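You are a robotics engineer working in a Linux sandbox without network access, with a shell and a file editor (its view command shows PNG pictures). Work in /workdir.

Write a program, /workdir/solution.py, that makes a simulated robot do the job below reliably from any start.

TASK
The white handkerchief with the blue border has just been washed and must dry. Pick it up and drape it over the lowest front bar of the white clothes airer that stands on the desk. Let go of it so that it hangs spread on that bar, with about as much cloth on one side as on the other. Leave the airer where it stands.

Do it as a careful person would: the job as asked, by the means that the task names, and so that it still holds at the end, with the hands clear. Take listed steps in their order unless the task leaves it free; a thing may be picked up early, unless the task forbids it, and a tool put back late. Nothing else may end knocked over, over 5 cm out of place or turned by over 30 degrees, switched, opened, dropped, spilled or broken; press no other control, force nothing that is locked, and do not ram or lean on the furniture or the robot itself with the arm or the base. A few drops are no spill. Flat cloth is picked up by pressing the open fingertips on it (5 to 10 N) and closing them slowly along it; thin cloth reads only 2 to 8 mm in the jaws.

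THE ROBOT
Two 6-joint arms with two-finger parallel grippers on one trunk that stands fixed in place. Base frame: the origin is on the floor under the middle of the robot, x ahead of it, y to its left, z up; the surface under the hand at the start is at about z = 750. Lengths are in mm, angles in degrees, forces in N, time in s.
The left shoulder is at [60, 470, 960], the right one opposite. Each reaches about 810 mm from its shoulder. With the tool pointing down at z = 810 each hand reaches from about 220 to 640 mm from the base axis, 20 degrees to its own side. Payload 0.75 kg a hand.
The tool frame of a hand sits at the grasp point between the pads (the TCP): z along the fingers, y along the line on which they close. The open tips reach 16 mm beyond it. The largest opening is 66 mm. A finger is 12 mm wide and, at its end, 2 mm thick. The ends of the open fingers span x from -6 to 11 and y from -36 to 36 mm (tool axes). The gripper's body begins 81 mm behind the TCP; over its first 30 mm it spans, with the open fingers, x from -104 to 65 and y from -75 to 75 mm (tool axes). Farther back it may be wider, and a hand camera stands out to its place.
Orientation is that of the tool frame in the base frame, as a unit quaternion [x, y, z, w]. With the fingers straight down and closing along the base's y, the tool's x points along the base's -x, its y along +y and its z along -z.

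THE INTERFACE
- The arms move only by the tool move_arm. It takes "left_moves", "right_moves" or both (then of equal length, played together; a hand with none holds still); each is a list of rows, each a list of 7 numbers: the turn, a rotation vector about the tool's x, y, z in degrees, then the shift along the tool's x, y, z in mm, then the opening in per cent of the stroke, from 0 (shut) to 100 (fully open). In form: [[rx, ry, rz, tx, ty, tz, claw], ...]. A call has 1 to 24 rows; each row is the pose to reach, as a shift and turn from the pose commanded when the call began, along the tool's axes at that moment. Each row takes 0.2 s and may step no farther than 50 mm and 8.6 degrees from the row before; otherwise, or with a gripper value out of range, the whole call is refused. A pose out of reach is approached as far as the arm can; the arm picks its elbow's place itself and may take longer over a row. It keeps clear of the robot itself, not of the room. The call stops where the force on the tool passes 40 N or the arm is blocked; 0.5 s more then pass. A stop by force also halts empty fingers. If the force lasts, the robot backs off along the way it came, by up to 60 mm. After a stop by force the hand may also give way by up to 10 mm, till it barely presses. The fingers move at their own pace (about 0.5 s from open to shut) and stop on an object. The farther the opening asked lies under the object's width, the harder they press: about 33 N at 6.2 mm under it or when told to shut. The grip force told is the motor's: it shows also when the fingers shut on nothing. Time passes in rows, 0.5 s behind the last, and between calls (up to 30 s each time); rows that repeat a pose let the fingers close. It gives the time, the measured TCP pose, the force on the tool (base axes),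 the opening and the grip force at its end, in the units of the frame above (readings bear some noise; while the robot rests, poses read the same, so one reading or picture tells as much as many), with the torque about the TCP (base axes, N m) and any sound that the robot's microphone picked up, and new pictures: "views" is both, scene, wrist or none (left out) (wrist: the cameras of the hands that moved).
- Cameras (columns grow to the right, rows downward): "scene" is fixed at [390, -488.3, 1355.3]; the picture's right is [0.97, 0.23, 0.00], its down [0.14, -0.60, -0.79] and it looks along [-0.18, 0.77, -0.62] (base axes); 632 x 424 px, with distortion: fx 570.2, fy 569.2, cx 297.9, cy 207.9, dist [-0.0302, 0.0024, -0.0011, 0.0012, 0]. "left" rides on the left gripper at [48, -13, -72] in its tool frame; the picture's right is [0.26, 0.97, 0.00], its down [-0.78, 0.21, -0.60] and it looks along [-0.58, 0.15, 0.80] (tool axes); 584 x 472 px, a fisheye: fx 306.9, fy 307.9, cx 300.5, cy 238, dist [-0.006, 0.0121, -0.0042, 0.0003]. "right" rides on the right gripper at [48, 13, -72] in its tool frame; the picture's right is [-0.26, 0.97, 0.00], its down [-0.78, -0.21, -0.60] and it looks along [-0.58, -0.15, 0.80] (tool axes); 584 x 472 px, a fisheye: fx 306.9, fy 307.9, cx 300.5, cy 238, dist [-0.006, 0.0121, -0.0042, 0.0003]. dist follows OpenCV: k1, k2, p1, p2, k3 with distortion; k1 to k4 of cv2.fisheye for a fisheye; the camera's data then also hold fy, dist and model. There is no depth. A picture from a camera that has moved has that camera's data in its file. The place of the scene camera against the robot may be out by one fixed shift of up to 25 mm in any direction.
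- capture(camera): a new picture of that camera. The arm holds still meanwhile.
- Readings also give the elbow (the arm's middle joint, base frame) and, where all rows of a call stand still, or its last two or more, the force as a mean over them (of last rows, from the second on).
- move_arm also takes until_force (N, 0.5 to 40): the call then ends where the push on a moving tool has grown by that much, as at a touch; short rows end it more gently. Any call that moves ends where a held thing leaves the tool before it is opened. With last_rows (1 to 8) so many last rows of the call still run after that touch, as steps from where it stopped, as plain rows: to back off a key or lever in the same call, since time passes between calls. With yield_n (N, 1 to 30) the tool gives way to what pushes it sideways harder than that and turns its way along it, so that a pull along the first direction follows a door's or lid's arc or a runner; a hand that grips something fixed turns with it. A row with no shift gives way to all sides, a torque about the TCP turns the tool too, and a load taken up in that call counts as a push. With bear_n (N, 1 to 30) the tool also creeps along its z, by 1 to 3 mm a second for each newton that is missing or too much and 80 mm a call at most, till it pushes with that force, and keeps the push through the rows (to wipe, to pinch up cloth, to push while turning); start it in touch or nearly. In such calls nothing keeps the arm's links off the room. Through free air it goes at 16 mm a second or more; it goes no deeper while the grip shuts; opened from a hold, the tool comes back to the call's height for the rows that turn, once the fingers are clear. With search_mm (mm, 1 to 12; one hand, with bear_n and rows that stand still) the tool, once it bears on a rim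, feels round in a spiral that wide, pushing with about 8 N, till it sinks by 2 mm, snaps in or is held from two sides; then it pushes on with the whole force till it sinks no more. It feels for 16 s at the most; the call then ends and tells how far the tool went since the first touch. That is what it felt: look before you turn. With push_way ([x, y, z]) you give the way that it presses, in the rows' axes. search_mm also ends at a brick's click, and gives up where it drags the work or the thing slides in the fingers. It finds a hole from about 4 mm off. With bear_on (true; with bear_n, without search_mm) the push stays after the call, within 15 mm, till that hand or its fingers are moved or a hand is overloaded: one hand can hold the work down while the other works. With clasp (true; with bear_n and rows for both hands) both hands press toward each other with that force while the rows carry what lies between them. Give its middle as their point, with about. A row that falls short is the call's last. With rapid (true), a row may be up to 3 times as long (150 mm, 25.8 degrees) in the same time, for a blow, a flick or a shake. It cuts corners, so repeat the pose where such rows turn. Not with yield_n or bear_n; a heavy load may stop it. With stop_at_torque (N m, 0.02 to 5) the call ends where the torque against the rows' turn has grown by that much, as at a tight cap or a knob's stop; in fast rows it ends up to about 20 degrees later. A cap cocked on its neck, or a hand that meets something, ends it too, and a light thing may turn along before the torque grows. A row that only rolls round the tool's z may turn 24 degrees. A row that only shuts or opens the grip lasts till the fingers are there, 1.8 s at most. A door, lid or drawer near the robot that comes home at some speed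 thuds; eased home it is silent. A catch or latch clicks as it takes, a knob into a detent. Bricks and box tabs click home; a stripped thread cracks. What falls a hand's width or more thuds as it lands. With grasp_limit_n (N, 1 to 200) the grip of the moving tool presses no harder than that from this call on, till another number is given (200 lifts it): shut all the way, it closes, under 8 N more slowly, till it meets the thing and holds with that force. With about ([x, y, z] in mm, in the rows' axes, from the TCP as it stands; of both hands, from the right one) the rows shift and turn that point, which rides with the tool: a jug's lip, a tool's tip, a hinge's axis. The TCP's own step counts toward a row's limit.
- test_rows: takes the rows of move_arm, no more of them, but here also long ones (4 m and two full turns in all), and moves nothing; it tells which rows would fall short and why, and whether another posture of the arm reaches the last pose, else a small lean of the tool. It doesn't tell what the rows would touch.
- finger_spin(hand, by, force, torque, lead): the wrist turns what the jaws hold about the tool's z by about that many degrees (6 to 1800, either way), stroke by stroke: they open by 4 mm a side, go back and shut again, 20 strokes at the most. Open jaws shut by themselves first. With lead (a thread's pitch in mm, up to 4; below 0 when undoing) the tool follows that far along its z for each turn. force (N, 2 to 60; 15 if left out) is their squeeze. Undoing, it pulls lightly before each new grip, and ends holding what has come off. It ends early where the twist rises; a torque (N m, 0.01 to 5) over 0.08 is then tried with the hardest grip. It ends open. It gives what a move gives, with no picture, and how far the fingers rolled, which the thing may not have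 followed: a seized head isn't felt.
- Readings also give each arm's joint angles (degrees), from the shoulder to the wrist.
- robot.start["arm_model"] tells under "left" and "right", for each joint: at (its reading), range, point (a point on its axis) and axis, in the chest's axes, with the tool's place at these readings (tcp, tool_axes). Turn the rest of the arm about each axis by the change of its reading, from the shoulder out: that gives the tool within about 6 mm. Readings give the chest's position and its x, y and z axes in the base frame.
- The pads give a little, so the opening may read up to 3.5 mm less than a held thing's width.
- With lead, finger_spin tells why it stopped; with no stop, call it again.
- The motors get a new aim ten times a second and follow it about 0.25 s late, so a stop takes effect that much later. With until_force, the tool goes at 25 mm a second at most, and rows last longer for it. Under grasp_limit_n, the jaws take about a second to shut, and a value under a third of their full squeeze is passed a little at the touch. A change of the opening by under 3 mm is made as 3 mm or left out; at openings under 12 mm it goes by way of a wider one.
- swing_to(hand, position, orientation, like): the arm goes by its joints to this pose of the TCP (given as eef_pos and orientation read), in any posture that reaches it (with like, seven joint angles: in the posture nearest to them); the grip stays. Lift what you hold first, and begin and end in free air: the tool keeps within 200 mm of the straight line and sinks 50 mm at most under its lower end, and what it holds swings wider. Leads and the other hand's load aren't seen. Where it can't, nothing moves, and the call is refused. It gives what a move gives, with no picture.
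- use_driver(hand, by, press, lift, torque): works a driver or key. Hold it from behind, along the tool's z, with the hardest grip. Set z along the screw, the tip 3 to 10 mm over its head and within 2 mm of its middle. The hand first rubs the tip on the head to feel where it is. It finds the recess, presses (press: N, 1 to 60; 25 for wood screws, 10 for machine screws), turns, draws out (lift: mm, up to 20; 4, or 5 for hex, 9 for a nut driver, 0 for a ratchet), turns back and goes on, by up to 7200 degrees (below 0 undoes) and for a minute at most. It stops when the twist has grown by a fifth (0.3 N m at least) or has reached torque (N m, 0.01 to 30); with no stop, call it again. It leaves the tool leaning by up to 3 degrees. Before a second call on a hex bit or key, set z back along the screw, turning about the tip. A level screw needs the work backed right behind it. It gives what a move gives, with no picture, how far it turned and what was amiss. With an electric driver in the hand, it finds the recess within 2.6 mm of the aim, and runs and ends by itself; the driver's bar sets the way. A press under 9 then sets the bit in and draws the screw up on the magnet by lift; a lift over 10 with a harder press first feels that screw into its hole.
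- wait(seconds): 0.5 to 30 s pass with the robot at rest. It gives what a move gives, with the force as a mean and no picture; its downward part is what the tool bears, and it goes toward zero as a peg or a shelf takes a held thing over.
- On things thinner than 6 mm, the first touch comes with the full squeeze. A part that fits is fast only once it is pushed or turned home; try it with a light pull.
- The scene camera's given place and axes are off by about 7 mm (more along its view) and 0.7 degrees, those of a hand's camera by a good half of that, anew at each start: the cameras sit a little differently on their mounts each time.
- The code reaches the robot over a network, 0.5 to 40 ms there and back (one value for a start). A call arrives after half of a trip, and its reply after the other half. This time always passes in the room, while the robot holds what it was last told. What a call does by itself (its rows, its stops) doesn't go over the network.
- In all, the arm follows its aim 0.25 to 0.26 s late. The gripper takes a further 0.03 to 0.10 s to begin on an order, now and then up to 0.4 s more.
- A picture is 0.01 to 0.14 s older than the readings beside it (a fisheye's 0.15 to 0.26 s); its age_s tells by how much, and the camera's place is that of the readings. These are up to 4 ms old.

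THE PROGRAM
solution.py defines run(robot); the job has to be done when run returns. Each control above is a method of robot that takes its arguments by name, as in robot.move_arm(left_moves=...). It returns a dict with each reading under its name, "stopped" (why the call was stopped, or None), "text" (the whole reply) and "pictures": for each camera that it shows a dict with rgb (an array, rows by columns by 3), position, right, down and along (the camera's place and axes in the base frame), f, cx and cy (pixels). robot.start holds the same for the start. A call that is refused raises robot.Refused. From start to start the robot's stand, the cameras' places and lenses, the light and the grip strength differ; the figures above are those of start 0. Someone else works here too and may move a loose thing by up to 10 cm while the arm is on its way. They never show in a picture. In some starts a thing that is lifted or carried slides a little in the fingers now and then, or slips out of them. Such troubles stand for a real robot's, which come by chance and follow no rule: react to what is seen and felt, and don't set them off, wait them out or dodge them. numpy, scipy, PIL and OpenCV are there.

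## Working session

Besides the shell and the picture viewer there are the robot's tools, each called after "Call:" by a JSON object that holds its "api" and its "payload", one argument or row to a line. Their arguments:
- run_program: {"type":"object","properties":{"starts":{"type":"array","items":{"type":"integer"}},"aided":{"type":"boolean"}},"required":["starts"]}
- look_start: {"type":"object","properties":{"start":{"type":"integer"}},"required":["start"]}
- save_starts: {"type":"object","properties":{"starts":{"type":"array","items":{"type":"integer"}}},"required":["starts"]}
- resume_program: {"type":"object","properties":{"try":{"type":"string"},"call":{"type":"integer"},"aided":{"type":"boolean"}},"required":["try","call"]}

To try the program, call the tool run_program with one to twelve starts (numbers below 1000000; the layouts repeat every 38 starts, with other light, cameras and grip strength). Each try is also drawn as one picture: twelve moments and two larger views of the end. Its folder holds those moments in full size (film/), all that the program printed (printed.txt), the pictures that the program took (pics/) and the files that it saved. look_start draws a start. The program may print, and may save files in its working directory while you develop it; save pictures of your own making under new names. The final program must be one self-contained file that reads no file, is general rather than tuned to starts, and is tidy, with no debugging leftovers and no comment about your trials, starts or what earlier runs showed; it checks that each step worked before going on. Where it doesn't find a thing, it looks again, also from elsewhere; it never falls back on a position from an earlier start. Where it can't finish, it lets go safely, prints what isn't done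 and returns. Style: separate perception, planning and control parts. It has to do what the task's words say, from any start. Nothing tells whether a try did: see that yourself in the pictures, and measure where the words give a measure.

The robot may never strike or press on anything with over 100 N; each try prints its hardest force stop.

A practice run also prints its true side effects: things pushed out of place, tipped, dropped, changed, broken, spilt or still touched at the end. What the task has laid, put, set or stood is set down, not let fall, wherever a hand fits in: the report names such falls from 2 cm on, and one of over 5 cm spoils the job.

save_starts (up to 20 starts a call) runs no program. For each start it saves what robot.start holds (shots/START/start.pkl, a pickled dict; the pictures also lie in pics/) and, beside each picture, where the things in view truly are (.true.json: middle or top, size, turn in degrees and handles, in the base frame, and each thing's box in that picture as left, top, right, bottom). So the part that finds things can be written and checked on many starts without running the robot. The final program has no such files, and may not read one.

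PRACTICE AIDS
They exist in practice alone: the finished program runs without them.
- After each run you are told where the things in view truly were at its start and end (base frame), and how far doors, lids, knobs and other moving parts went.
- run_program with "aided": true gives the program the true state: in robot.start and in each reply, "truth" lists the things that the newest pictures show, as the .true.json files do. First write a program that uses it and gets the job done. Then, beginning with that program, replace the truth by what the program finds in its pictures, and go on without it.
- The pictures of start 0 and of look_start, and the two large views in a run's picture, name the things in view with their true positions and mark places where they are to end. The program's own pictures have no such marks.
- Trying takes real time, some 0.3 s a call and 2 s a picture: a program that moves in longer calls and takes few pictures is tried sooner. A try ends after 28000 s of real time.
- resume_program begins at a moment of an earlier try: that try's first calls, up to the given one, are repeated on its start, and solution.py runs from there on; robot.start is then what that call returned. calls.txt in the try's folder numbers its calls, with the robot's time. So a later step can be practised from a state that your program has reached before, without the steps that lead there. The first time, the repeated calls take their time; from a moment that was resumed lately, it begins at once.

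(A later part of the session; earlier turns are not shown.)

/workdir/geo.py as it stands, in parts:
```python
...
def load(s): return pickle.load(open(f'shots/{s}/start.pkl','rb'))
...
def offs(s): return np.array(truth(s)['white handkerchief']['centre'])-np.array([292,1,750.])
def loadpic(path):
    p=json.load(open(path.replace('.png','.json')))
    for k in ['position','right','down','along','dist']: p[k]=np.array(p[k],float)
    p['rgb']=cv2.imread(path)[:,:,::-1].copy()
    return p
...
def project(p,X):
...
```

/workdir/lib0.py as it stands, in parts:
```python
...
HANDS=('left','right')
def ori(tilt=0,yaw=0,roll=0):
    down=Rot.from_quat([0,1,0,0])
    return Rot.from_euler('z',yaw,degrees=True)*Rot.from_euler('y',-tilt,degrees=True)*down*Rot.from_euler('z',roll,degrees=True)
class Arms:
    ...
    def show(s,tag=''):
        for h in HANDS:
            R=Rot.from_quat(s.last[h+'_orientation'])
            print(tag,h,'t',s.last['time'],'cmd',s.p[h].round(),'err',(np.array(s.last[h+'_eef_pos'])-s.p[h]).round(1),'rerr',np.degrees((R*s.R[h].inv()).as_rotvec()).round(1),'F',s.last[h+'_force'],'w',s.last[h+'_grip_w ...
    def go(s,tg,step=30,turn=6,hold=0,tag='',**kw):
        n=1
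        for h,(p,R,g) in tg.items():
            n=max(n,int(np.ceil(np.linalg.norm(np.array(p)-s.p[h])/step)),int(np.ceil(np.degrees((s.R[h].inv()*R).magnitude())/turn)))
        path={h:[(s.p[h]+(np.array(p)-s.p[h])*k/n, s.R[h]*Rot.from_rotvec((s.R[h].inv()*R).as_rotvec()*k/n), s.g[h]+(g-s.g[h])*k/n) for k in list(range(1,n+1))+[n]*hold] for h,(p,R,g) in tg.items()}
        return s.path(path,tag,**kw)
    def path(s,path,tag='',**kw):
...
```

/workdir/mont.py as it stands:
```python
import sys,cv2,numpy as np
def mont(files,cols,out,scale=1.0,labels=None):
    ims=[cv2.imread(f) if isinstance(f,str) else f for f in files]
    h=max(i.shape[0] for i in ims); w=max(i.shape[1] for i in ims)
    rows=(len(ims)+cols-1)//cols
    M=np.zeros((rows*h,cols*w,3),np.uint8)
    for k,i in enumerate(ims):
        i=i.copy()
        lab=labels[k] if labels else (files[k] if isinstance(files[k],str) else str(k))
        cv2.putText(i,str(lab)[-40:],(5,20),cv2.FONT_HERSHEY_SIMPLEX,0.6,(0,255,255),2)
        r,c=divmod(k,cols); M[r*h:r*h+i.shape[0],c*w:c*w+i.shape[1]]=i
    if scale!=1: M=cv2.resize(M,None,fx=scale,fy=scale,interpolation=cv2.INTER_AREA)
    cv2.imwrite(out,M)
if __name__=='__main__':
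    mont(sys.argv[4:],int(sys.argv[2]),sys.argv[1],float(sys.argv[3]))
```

View /workdir/tmp/m1.png

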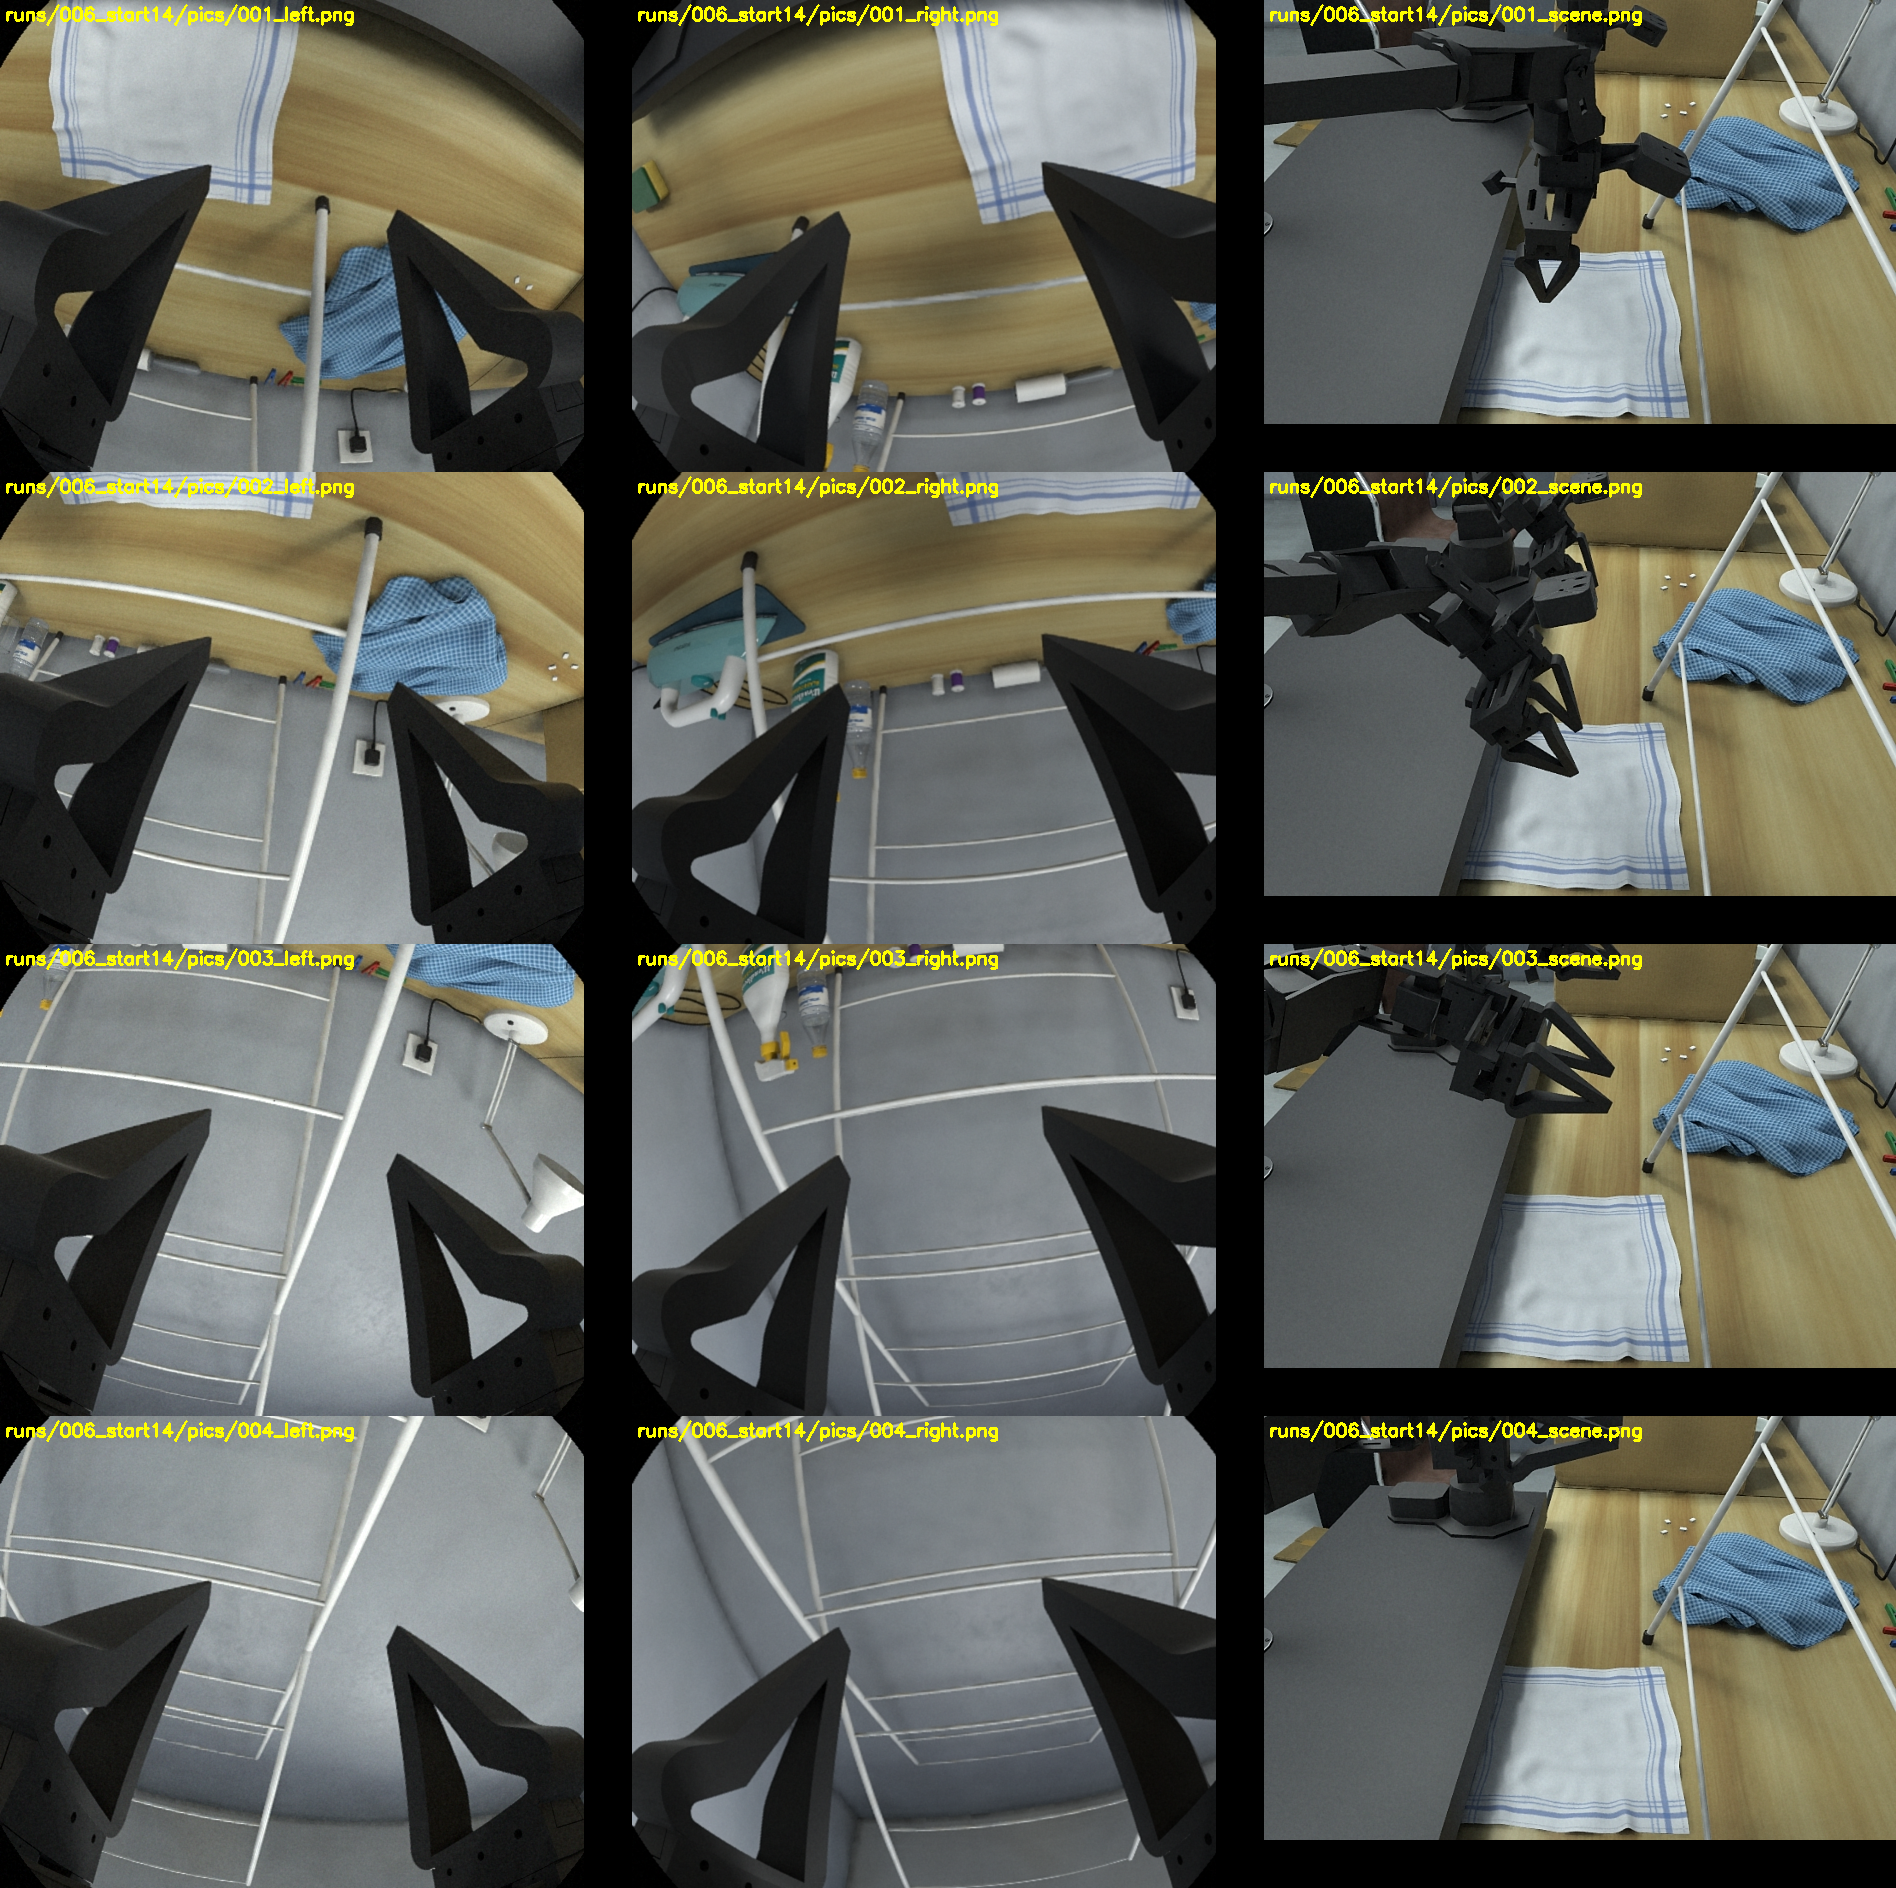

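```bash
cd /workdir; cat >> geo.py <<'E'
def airer(off):
    L=[]
    for y in (230,-370):
        L.append(((405.5,y,755),(857,y,2039))); L.append(((884.5,y,755),(433,y,2039)))
    for z in (880,1110,1340):
        d=(z-755)*.3516
        L.append(((405.5+d,230,z),(405.5+d,-370,z)));L.append(((884.5-d,230,z),(884.5-d,-370,z)))
    return [(np.array(a)+off,np.array(b)+off) for a,b in L]
CORN=np.array([[142.0, 143.0, 721.0], [147.0, -157.0, 742.0], [451.0, -142.0, 751.0], [428.0, 168.0, 751.0]])
def overlay(p,off):
    im=p['rgb'][:,:,::-1].copy()
    for a,b in airer(off):
        uv=project(p,np.linspace(a,b,80))
        for u in uv:
            if np.isfinite(u).all() and abs(u).max()<2000: cv2.circle(im,tuple(int(round(v)) for v in u),1,(0,0,255),-1)
    for u in project(p,CORN+off):
        if np.isfinite(u).all(): cv2.drawMarker(im,tuple(int(round(v)) for v in u),(0,255,0),cv2.MARKER_CROSS,12)
    return im
E
python3 -c "
from geo import *; from mont import mont
ims=[overlay(loadpic(f'runs/006_start14/pics/{n}_{c}.png'),offs(14)) for n in ['001','002','006'] for c in ['left','right','scene']]
ims+=[overlay(load(s)['pictures'][c],offs(s)) for s,c in [(3,'left'),(4,'right'),(5,'left')]]
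mont(ims,3,'tmp/m1.png',0.9)"
```

```text
(no output)
```

View /workdir/tmp/m1.png

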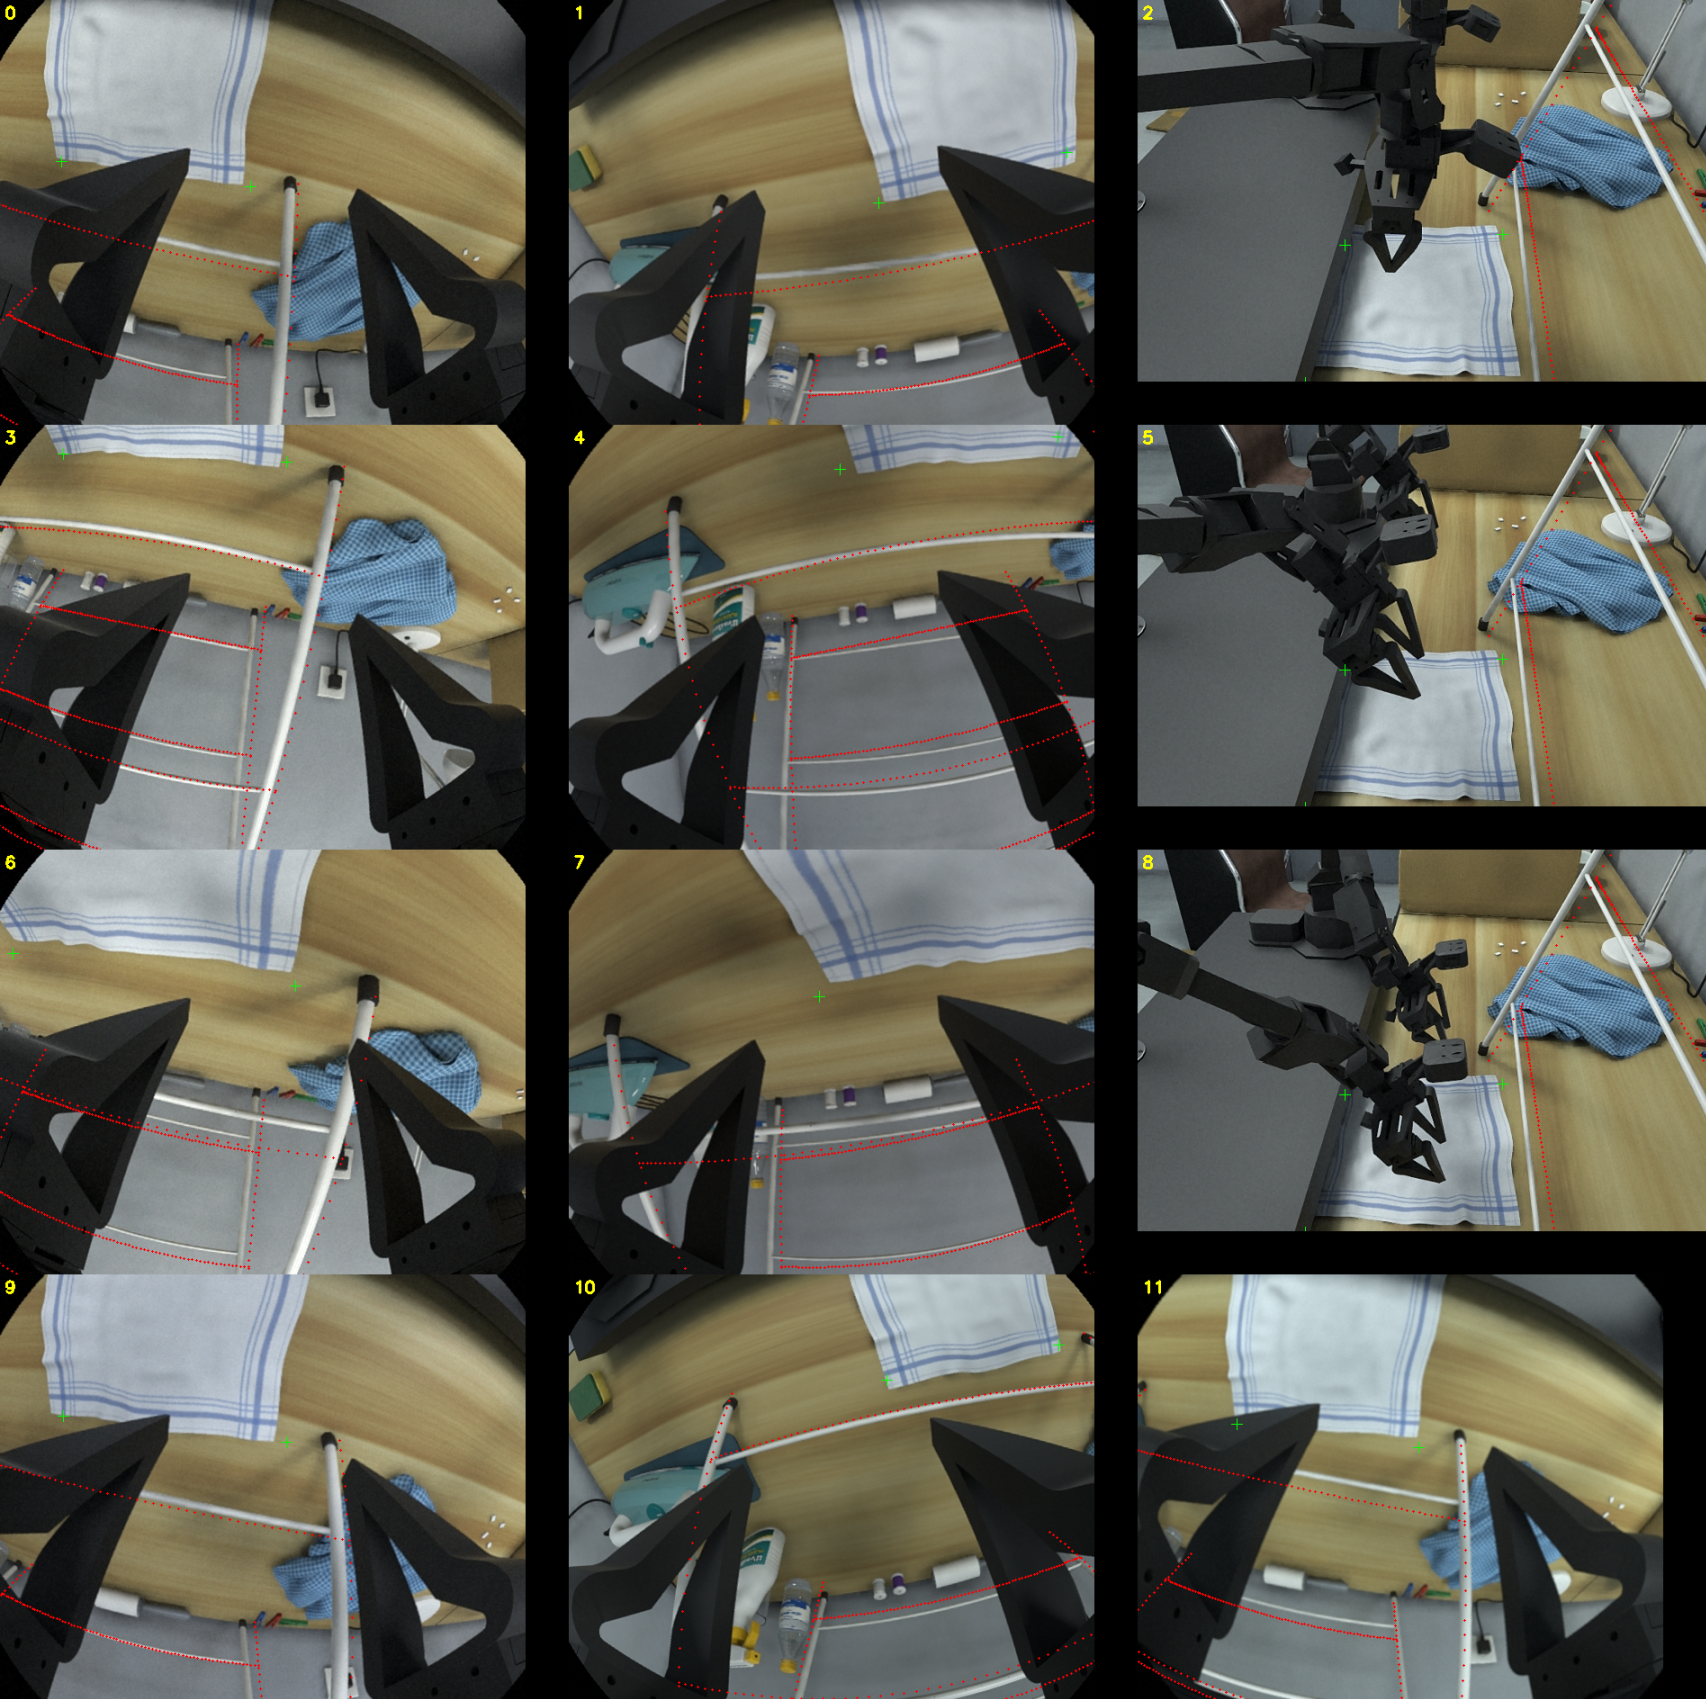

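```bash
cd /workdir; python3 -c "
from geo import *; from mont import mont
p=loadpic('runs/006_start14/pics/001_scene.png')
tcp=np.array([281.9,-198.9,994.8])
# side elevation on the plane y=tcp_y
xs=np.arange(-130,150,.33); zs=np.arange(240,-50,-.33)
X,Z=np.meshgrid(xs,zs)
P=np.c_[X.ravel()+tcp[0],np.full(X.size,tcp[1]),Z.ravel()+tcp[2]]
uv=project(p,P).astype(np.float32).reshape(*X.shape,2)
im=cv2.remap(p['rgb'][:,:,::-1],uv[...,0],uv[...,1],cv2.INTER_CUBIC)
im=(255*(im/255.)**.5).astype(np.uint8)
for x in range(-120,150,20):
    c=int((x+130)/.33); cv2.line(im,(c,0),(c,2000),(0,255,0),1); cv2.putText(im,str(x),(c,15),0,.4,(0,0,255))
for z in range(-40,240,20):
    r=int((240-z)/.33); cv2.line(im,(0,r),(2000,r),(0,255,0),1); cv2.putText(im,str(z),(0,r),0,.4,(0,0,255))
q=loadpic('runs/006_start14/pics/006_scene.png')['rgb'][:,:,::-1]
q=cv2.resize(q[60:360,120:400],None,fx=3,fy=3,interpolation=cv2.INTER_CUBIC); q=(255*(q/255.)**.5).astype(np.uint8)
mont([im,q],2,'tmp/m1.png')"
```

```text
(no output)
```

View /workdir/tmp/m1.png

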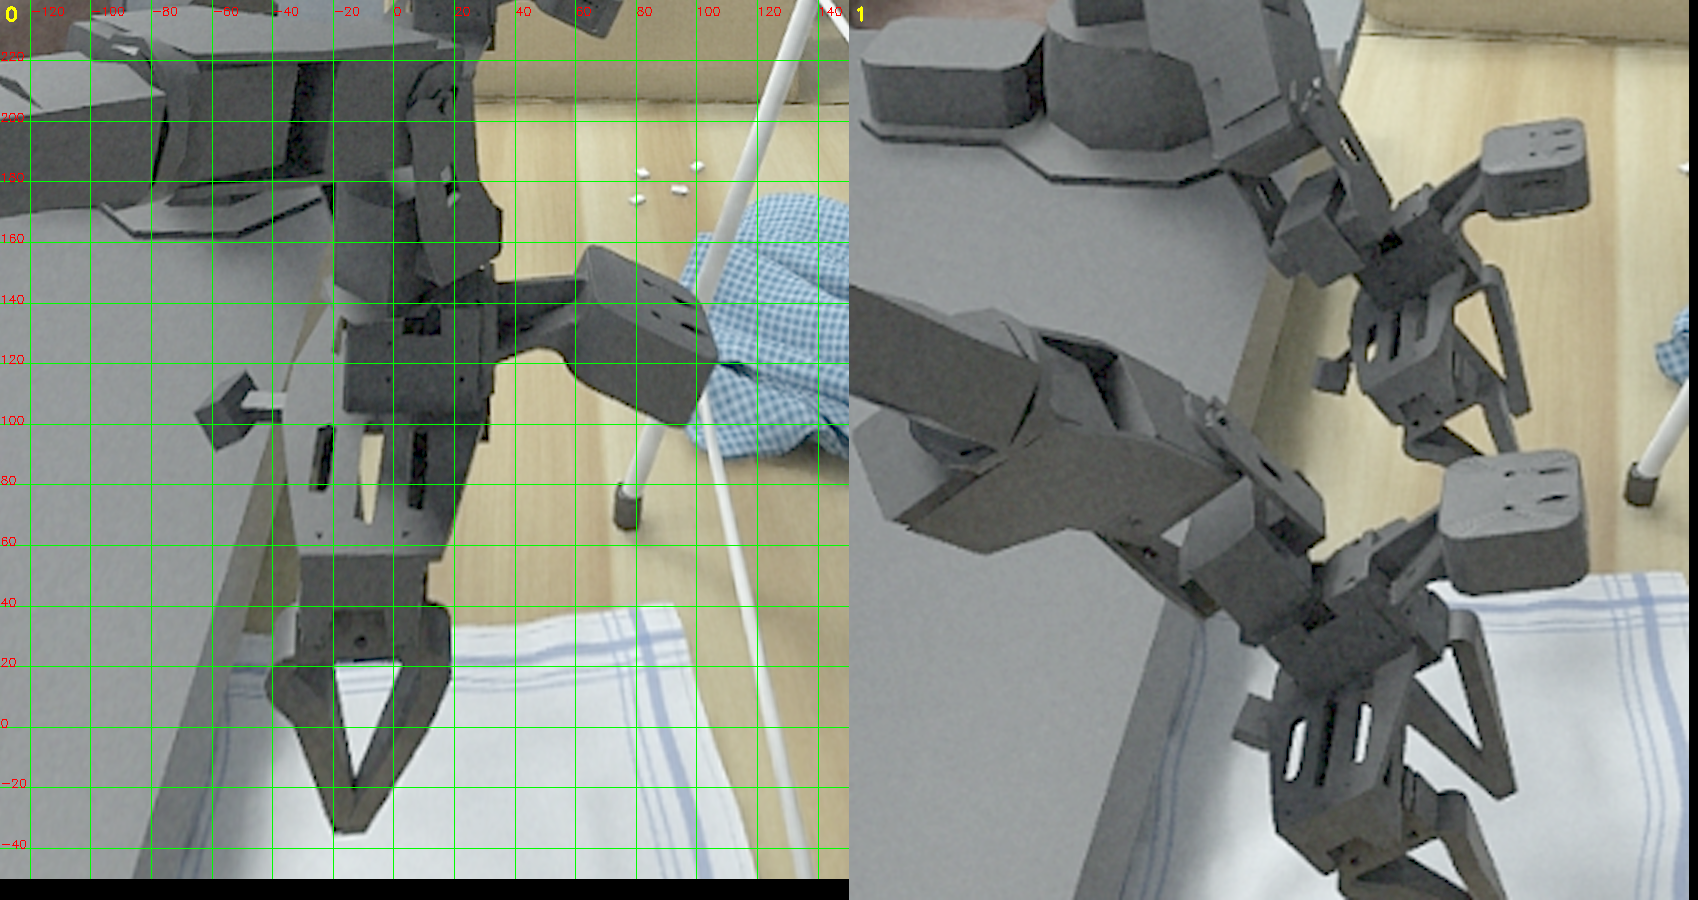

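```bash
cd /workdir; cat lib0.py > solution.py; cat >> solution.py <<'E'
def cloth(r):
    for t in r.get('truth',[]):
        if 'handk' in t['name']: return t
def run(robot):
    a=Arms(robot); a.show()
    c=cloth(robot.start); C=np.array(c['own_corners'])
    R=ori(35); z=R.apply([0,0,1])
    P={'left':C[3]+[-18,-30,18],'right':C[2]+[-22,30,18]}
    g=60
    a.go({h:(P[h]-z*170,R,g) for h in HANDS},views='both')
    a.go({h:(P[h]+[0,0,18],R,g) for h in HANDS},step=20,views='both')
    pw=[float(v) for v in R.inv().apply([0,0,-1])]
    r=a.go({h:(a.p[h],R,g) for h in HANDS},hold=12,bear_n=6,push_way=pw,views='both',tag='bear')
    print(r['text'])
    r=a.path({h:[(a.p[h],R,gg) for gg in list(np.linspace(g,0,12))+[0,0,0]] for h in HANDS},bear_n=6,push_way=pw,views='both',tag='shut')
    print(r['text'])
    r=a.go({h:(a.p[h]-z*60,R,0) for h in HANDS},step=10,views='both',tag='lift')
    print(cloth(r))
    r=a.go({h:(a.p[h]-z*100,R,0) for h in HANDS},step=15,views='both',tag='lift')
    print(cloth(r))
    r=a.go({h:([360,a.p[h][1],1100],ori(50),0) for h in HANDS},step=15,views='both',tag='lift')
    print(cloth(r))
E
```

```text
(no output)
```

Call:
{"api": "run_program", "payload": {
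  "starts": [14],
  "aided": true
}}

```text
start 14: the program ran to its end; ended at 19 s after 7 calls; force stops 0; side effects: handkerchief is still touched; picture: runs/007_start14/film.png
truly, at the start (base frame, mm): white handkerchief middle [292.0, -49.0, 750.0], its own corners [[142.0, 93.0, 721.0], [147.0, -207.0, 742.0], [451.0, -192.0, 751.0], [428.0, 118.0, 751.0]], 93% lying open
truly, at the end (base frame, mm): white handkerchief middle [335.0, 63.0, 854.0], its own corners [[386.0, 135.0, 778.0], [233.0, -67.0, 753.0], [395.0, 112.0, 762.0], [384.0, 104.0, 1031.0]], 28% lying open; spray bottle trigger middle [667.0, -451.0, 975.0], turned to -0.0 degrees (shut 0.0, open 20.0); clothes airer middle [645.0, -120.0, 1399.0], turned -90.0 degrees
truly, parts that move: spray bottle trigger turns from 0 (shut) to 20 (open) degrees: -0 at the start, -0 to -0 on the way, -0 at the end; lint roller drum turns from 0 (shut) to 360 (open) degrees: -0 at the start, -0 to -0 on the way, -0 at the end
grip_force: 20.1
left_joint angles: [58.6, 41.2, 0.0, 94.8, -55.9, 36.3, 103.0]
left_elbow: [185.9, 262.9, 1147.1]
right_eef_pos: [432.8, -155.2, 768.2]
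right_orientation: [0.0, 0.95, 0.01, 0.312]
right_force: [-4.0, -2.7, 12.9]
right_mean force: [-4.91, -4.04, 11.65]
right_moment: [-0.02, 0.05, -0.05]
right_grip_width: 0.0
right_grip_force: 15.8
right_joint angles: [50.7, 35.5, 0.0, 107.8, -69.2, 28.6, 111.1]
right_elbow: [200.8, -298.0, 1170.1]
left joints allow a turn about the tool's z of: [280.0, -70.0]
right joints allow a turn about the tool's z of: [60.0, -280.0]
chest position: [-0.2, -0.1, 960.0]
chest axes: [[1.0, 0.0, 0.0003], [0.0, 1.0, 0.0], [-0.0003, 0.0, 1.0]]
lift left t 13.8 cmd [376.  88. 836.] err [  0.1   1.  -45.2] rerr [ 0.7  0.8 -0. ] F [8.2, -13.2, -10.0] w 1.8 q [62, 36, 0, 100, -51, 40, 101] 
lift right t 13.8 cmd [ 395. -162.  836.] err [  0.4  -2.  -43.1] rerr [-0.8  0.4 -0.2] F [9.0, 9.7, -11.3] w 0.0 q [54, 29, 0, 114, -62, 32, 106] 
{'name': 'white handkerchief', 'centre': [280.0, -43.0, 750.0], 'corners': [[452.0, -176.0, 751.0], [397.0, 108.0, 766.0], [140.0, 90.0, 699.0], [147.0, -207.0, 734.0]], 'top_z': 785.0, 'own_corners': [[140.0, 90.0, 699.0], [147.0, -207.0, 734.0], [452.0, -176.0, 751.0], [397.0, 108.0, 766.0]], 'lies_open': 0.88}
lift left t 15.8 cmd [318.  88. 918.] err [  0.7   0.5 -41.7] rerr [0.8 0.4 0.1] F [6.4, -14.9, -6.3] w 1.8 q [69, 22, 0, 104, -44, 50, 97] 
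lift right t 15.8 cmd [ 337. -162.  918.] err [ -0.4   0.6 -41.2] rerr [-0.7  0.1 -0.2] F [8.1, 11.9, -6.5] w 0.0 q [62, 13, 0, 118, -49, 43, 97] 
{'name': 'white handkerchief', 'centre': [260.0, -30.0, 764.0], 'corners': [[453.0, -118.0, 751.0], [340.0, 107.0, 851.0], [141.0, 81.0, 664.0], [150.0, -212.0, 743.0]], 'top_z': 870.0, 'own_corners': [[141.0, 81.0, 664.0], [150.0, -212.0, 743.0], [453.0, -118.0, 751.0], [340.0, 107.0, 851.0]], 'lies_open': 0.77}
lift left t 19.0 cmd [ 360.   88. 1100.] err [ -2.   -1.8 -46.6] rerr [ 1.2  1.  -0.2] F [-0.8, 1.5, -8.2] w 1.8 q [69, 12, 0, 90, -50, 68, 84] 
lift right t 19.0 cmd [ 360. -162. 1100.] err [ -1.8  -0.7 -45.4] rerr [-1.5  0.7 -0.3] F [1.6, 0.9, -9.7] w 0.0 q [65, -1, 0, 106, -52, 63, 84] 
{'name': 'white handkerchief', 'centre': [335.0, 63.0, 854.0], 'corners': [[439.0, 48.0, 765.0], [387.0, 134.0, 777.0], [218.0, 35.0, 751.0], [233.0, -67.0, 753.0]], 'top_z': 1051.0, 'own_corners': [[387.0, 134.0, 777.0], [233.0, -67.0, 753.0], [396.0, 112.0, 762.0], [384.0, 104.0, 1031.0]], 'lies_open': 0.28}
```

```bash
cd /workdir; grep -v -e chest -e elbow -e "joints allow" -e moment runs/007_start14/printed.txt | head -48 | cut -c1-260; python3 mont.py tmp/m1.png 3 0.9 $(ls runs/007_start14/pics/00[2-5]*.png)
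```

```text
 left t 0.0 cmd [ 270.  108. 1078.] err [0. 0. 0.] rerr [0. 0. 0.] F [0.0, -0.6, 0.5] w 66.1 q [60, 13, 0, 70, 0, 98, 60] 
 right t 0.0 cmd [ 359. -214. 1043.] err [0. 0. 0.] rerr [0. 0. 0.] F [-0.6, 0.1, -0.6] w 66.1 q [40, 7, 0, 84, 0, 89, 40] 
 left t 1.8 cmd [312.  88. 908.] err [-1.  -1.6  7.9] rerr [-1.1  0.2  0.5] F [0.6, -1.6, 6.1] w 39.9 q [70, 17, 0, 103, -41, 54, 94] 
 right t 1.8 cmd [ 331. -162.  908.] err [2.4 1.  9.1] rerr [ 0.8 -0.2 -0.5] F [0.5, 2.1, 6.0] w 39.9 q [63, 8, 0, 117, -44, 47, 92] 
 left t 3.9 cmd [410.  88. 787.] err [-3.7  0.2  3.5] rerr [-0.1  0.2 -0. ] F [-7.8, 10.7, 6.0] w 39.9 q [59, 38, 0, 96, -51, 38, 98] 
 right t 3.9 cmd [ 429. -162.  787.] err [-1.8 -0.2  3.7] rerr [-0.1 -0.3 -0.1] F [-8.4, -9.0, 5.8] w 39.9 q [51, 31, 0, 109, -62, 31, 103] 
bear left t 7.1 cmd [410.  88. 787.] err [  0.8  -4.2 -18. ] rerr [-0.8 -0.6 -0.2] F [-9.1, 12.2, 13.0] w 39.5 q [59, 41, 0, 95, -55, 36, 102] 
bear right t 7.1 cmd [ 429. -162.  787.] err [  1.9   2.3 -17.8] rerr [ 0.7 -1.  -0.3] F [-7.7, -6.4, 11.5] w 39.5 q [51, 35, 0, 108, -68, 29, 110] 
time: 7.1
left_eef_pos: [410.8, 83.8, 769.0]
left_orientation: [0.0, 0.952, -0.007, 0.306]
left_force: [-9.1, 12.2, 13.0]
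left_mean force: [-8.37, 11.89, 9.06]
left_grip_width: 39.5
left_grip_force: 1.2
left_joint angles: [58.6, 41.0, 0.0, 95.1, -55.4, 36.5, 102.3]
right_eef_pos: [430.9, -159.7, 769.2]
right_orientation: [0.004, 0.951, 0.005, 0.309]
right_force: [-7.7, -6.4, 11.5]
right_mean force: [-7.89, -8.3, 9.35]
right_grip_width: 39.5
right_grip_force: 0.1
right_joint angles: [50.6, 35.0, 0.0, 108.4, -68.3, 29.0, 110.5]
shut left t 12.1 cmd [410.  88. 787.] err [  2.1  -6.8 -18. ] rerr [-1.3 -0.9 -0.2] F [-6.7, 10.8, 13.1] w 2.1 q [59, 41, 0, 95, -56, 36, 103] 
shut right t 12.1 cmd [ 429. -162.  787.] err [  3.8   6.8 -18.8] rerr [ 1.1 -1.4  0.3] F [-4.0, -2.7, 12.9] w 0.0 q [51, 36, 0, 108, -69, 29, 111] 
time: 12.1
left_eef_pos: [412.1, 81.2, 769.0]
left_orientation: [-0.002, 0.951, -0.011, 0.308]
left_force: [-6.7, 10.8, 13.1]
left_mean force: [-4.81, 7.34, 11.84]
left_grip_width: 2.1
left_grip_force: 20.1
left_joint angles: [58.6, 41.2, 0.0, 94.8, -55.9, 36.3, 103.0]
right_eef_pos: [432.8, -155.2, 768.2]
right_orientation: [0.0, 0.95, 0.01, 0.312]
right_force: [-4.0, -2.7, 12.9]
right_mean force: [-4.91, -4.04, 11.65]
right_grip_width: 0.0
right_grip_force: 15.8
right_joint angles: [50.7, 35.5, 0.0, 107.8, -69.2, 28.6, 111.1]
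lift left t 13.8 cmd [376.  88. 836.] err [  0.1   1.  -45.2] rerr [ 0.7  0.8 -0. ] F [8.2, -13.2, -10.0] w 1.8 q [62, 36, 0, 100, -51, 40, 101] 
lift right t 13.8 cmd [ 395. -162.  836.] err [  0.4  -2.  -43.1] rerr [-0.8  0.4 -0.2] F [9.0, 9.7, -11.3] w 0.0 q [54, 29, 0, 114, -62, 32, 106] 
{'name': 'white handkerchief', 'centre': [280.0, -43.0, 750.0], 'corners': [[452.0, -176.0, 751.0], [397.0, 108.0, 766.0], [140.0, 90.0, 699.0], [147.0, -207.0, 734.0]], 'top_z': 785.0, 'own_corners': [[140.0, 90.0, 699.0], [147.0, -207.0, 734.0], [452.0, -176
lift left t 15.8 cmd [318.  88. 918.] err [  0.7   0.5 -41.7] rerr [0.8 0.4 0.1] F [6.4, -14.9, -6.3] w 1.8 q [69, 22, 0, 104, -44, 50, 97] 
lift right t 15.8 cmd [ 337. -162.  918.] err [ -0.4   0.6 -41.2] rerr [-0.7  0.1 -0.2] F [8.1, 11.9, -6.5] w 0.0 q [62, 13, 0, 118, -49, 43, 97] 
{'name': 'white handkerchief', 'centre': [260.0, -30.0, 764.0], 'corners': [[453.0, -118.0, 751.0], [340.0, 107.0, 851.0], [141.0, 81.0, 664.0], [150.0, -212.0, 743.0]], 'top_z': 870.0, 'own_corners': [[141.0, 81.0, 664.0], [150.0, -212.0, 743.0], [453.0, -118
lift left t 19.0 cmd [ 360.   88. 1100.] err [ -2.   -1.8 -46.6] rerr [ 1.2  1.  -0.2] F [-0.8, 1.5, -8.2] w 1.8 q [69, 12, 0, 90, -50, 68, 84] 
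lift right t 19.0 cmd [ 360. -162. 1100.] err [ -1.8  -0.7 -45.4] rerr [-1.5  0.7 -0.3] F [1.6, 0.9, -9.7] w 0.0 q [65, -1, 0, 106, -52, 63, 84] 
```

View /workdir/tmp/m1.png

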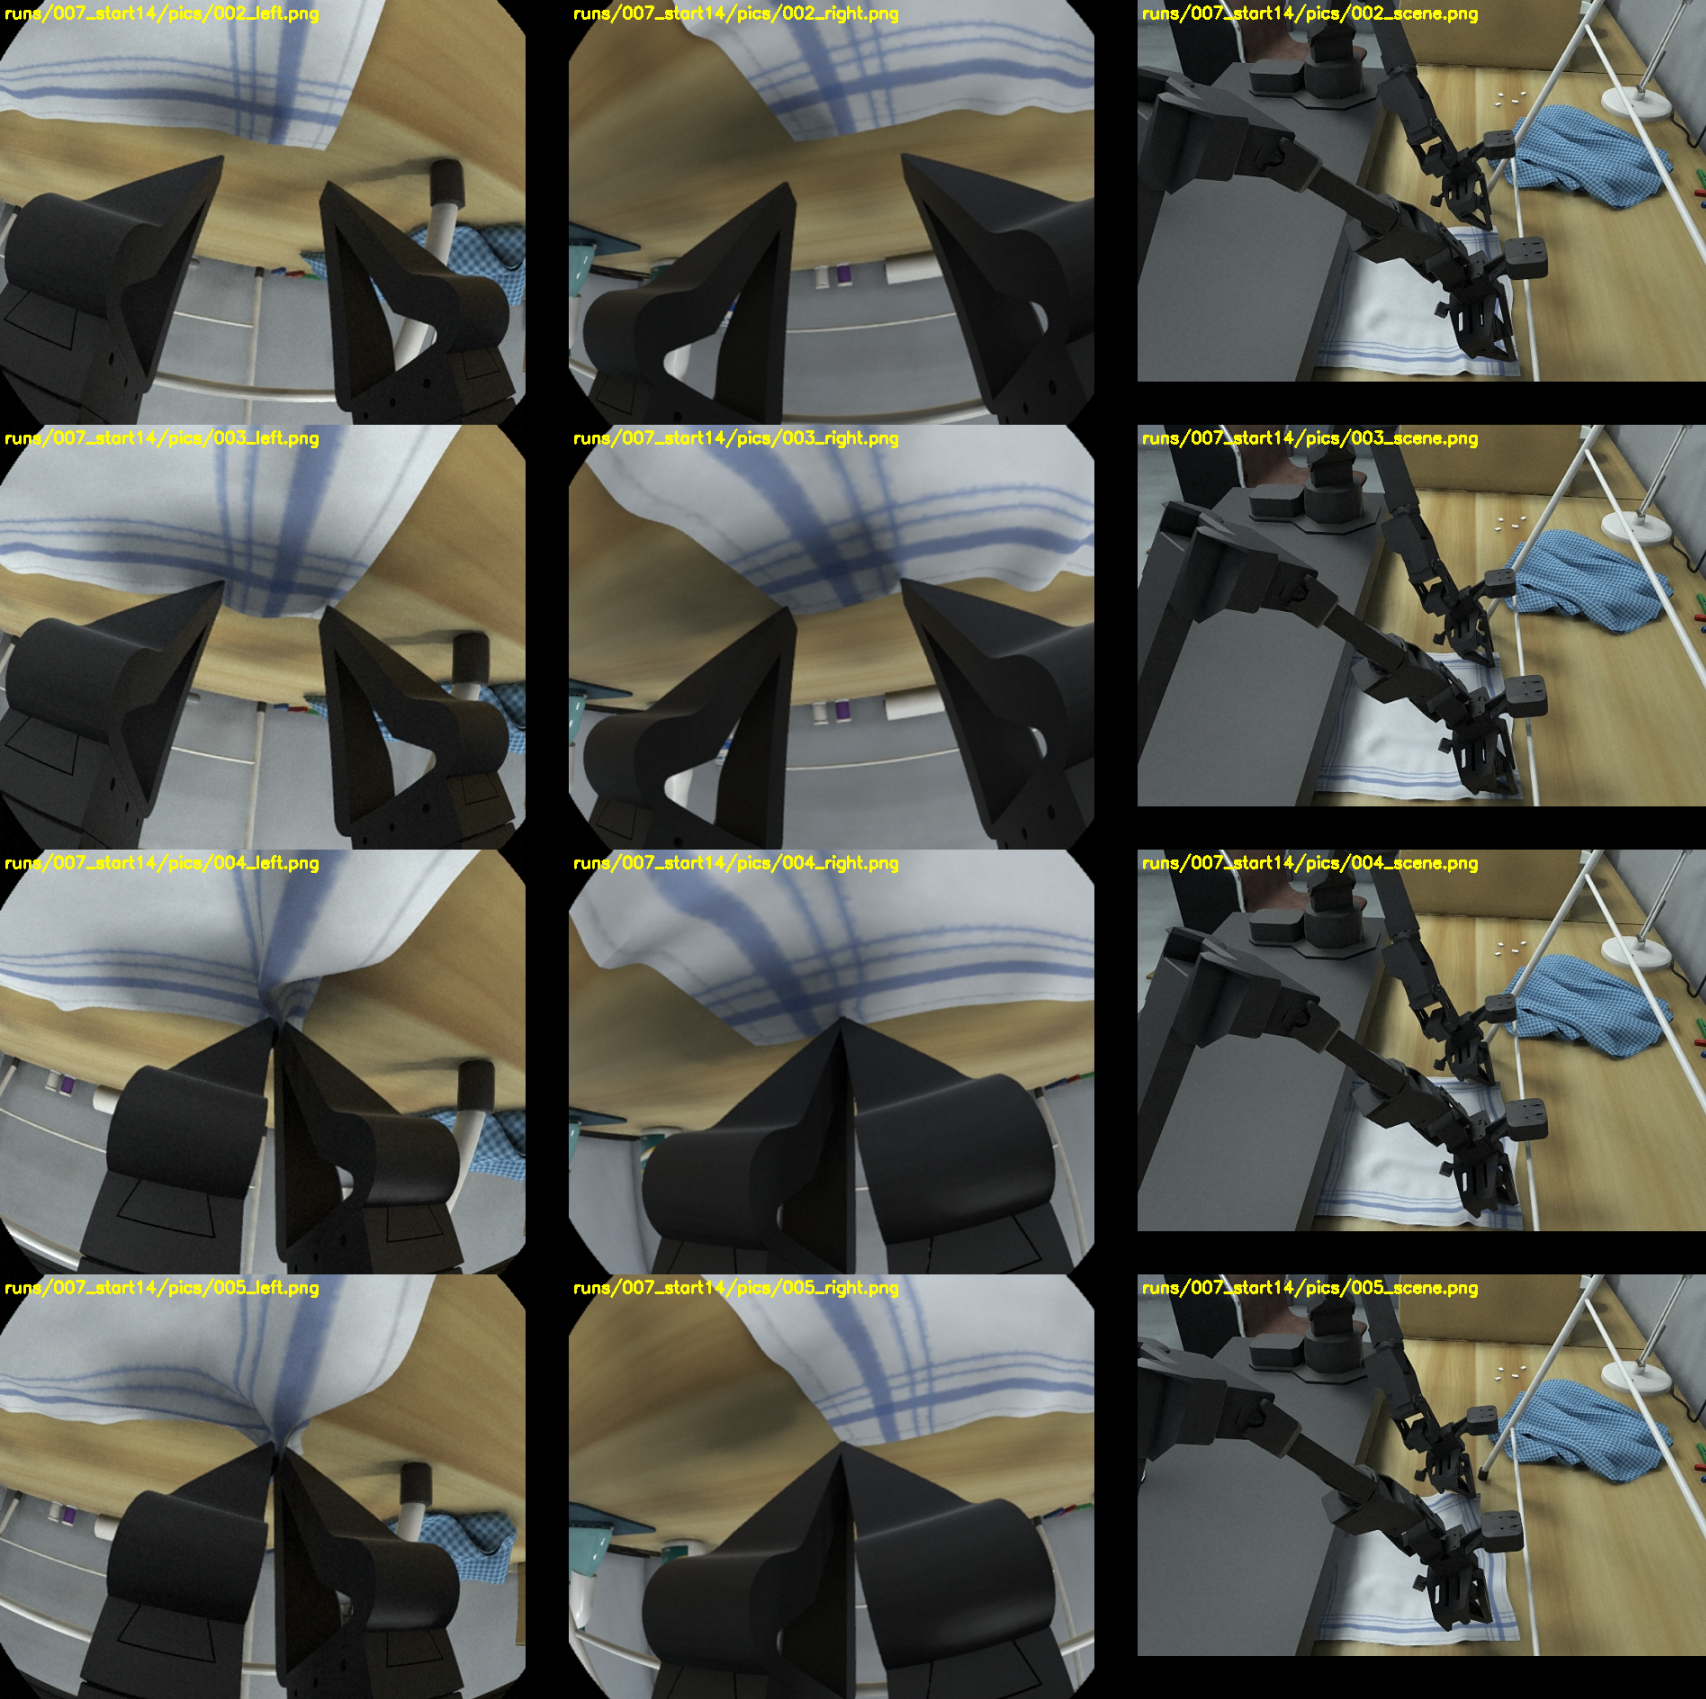

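```bash
cd /workdir; cat lib0.py > solution.py; cat >> solution.py <<'E'
def cloth(r):
    for t in r.get('truth',[]):
        if 'handk' in t['name']: return t
def pc(r):
    c=cloth(r)
    if c: print('   cloth',c['centre'],c['own_corners'],c['top_z'],c['lies_open'])
def run(robot):
    a=Arms(robot); a.show()
    c=cloth(robot.start); C=np.array(c['own_corners'])
    R=ori(35); z=R.apply([0,0,1])
    P={'left':C[3]+[-22,-32,18],'right':C[2]+[-34,30,18]}
    g=60
    a.go({h:(P[h]-z*170,R,g) for h in HANDS})
    a.go({h:(P[h]+[0,0,18],R,g) for h in HANDS},step=20)
    a.go({h:(P[h]+[0,0,-18],R,g) for h in HANDS},step=5,hold=2,views='both',tag='press')
    r=a.path({h:[(a.p[h],R,gg) for gg in list(np.linspace(g,0,9))+[0,0,0]] for h in HANDS},views='both',tag='shut')
    r=a.go({h:(P[h]-z*40,R,0) for h in HANDS},step=10,views='both',tag='lift');pc(r)
    r=a.go({h:(P[h]-z*170,R,0) for h in HANDS},step=15,tag='lift')
    bx,bz=447,872; yc=-70; W=238
    Y={'left':yc+W/2,'right':yc-W/2}
    r=a.go({h:([370,Y[h],1100],ori(55),0) for h in HANDS},step=15,views='both',tag='lift');pc(r)
    r=a.go({h:([390,Y[h],1195],ori(70),0) for h in HANDS},step=15,views='both',tag='high');pc(r)
    r=a.go({h:([bx+42,Y[h],1195],ori(70),0) for h in HANDS},step=10,hold=4,views='both',tag='over');pc(r)
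    r=a.go({h:([bx+35,Y[h],bz+115],ori(60),0) for h in HANDS},step=12,hold=2,views='both',tag='down');pc(r)
    L=118
    def arc(a0,a1,t0,t1,n):
        return {h:[(np.array([bx-L*np.sin(np.radians(p)),Y[h],bz+L*np.cos(np.radians(p))]),ori(t),0) for p,t in zip(np.linspace(a0,a1,n),np.linspace(t0,t1,n))] for h in HANDS}
    r=a.path(arc(-12,90,60,35,20),views='both',tag='arc');pc(r)
    r=a.path(arc(94,142,35,35,12),views='both',tag='arc');pc(r)
    r=a.go({h:(a.p[h],R,60) for h in HANDS},hold=4,views='both',tag='open');pc(r)
    r=a.go({h:(a.p[h]-z*120+[-30,0,0],R,60) for h in HANDS},step=12,views='both',tag='away');pc(r)
    r=a.go({h:([280,Y[h],1000],ori(20),100) for h in HANDS},step=20,views='both',tag='away');pc(r)
E
```

```text
(no output)
```

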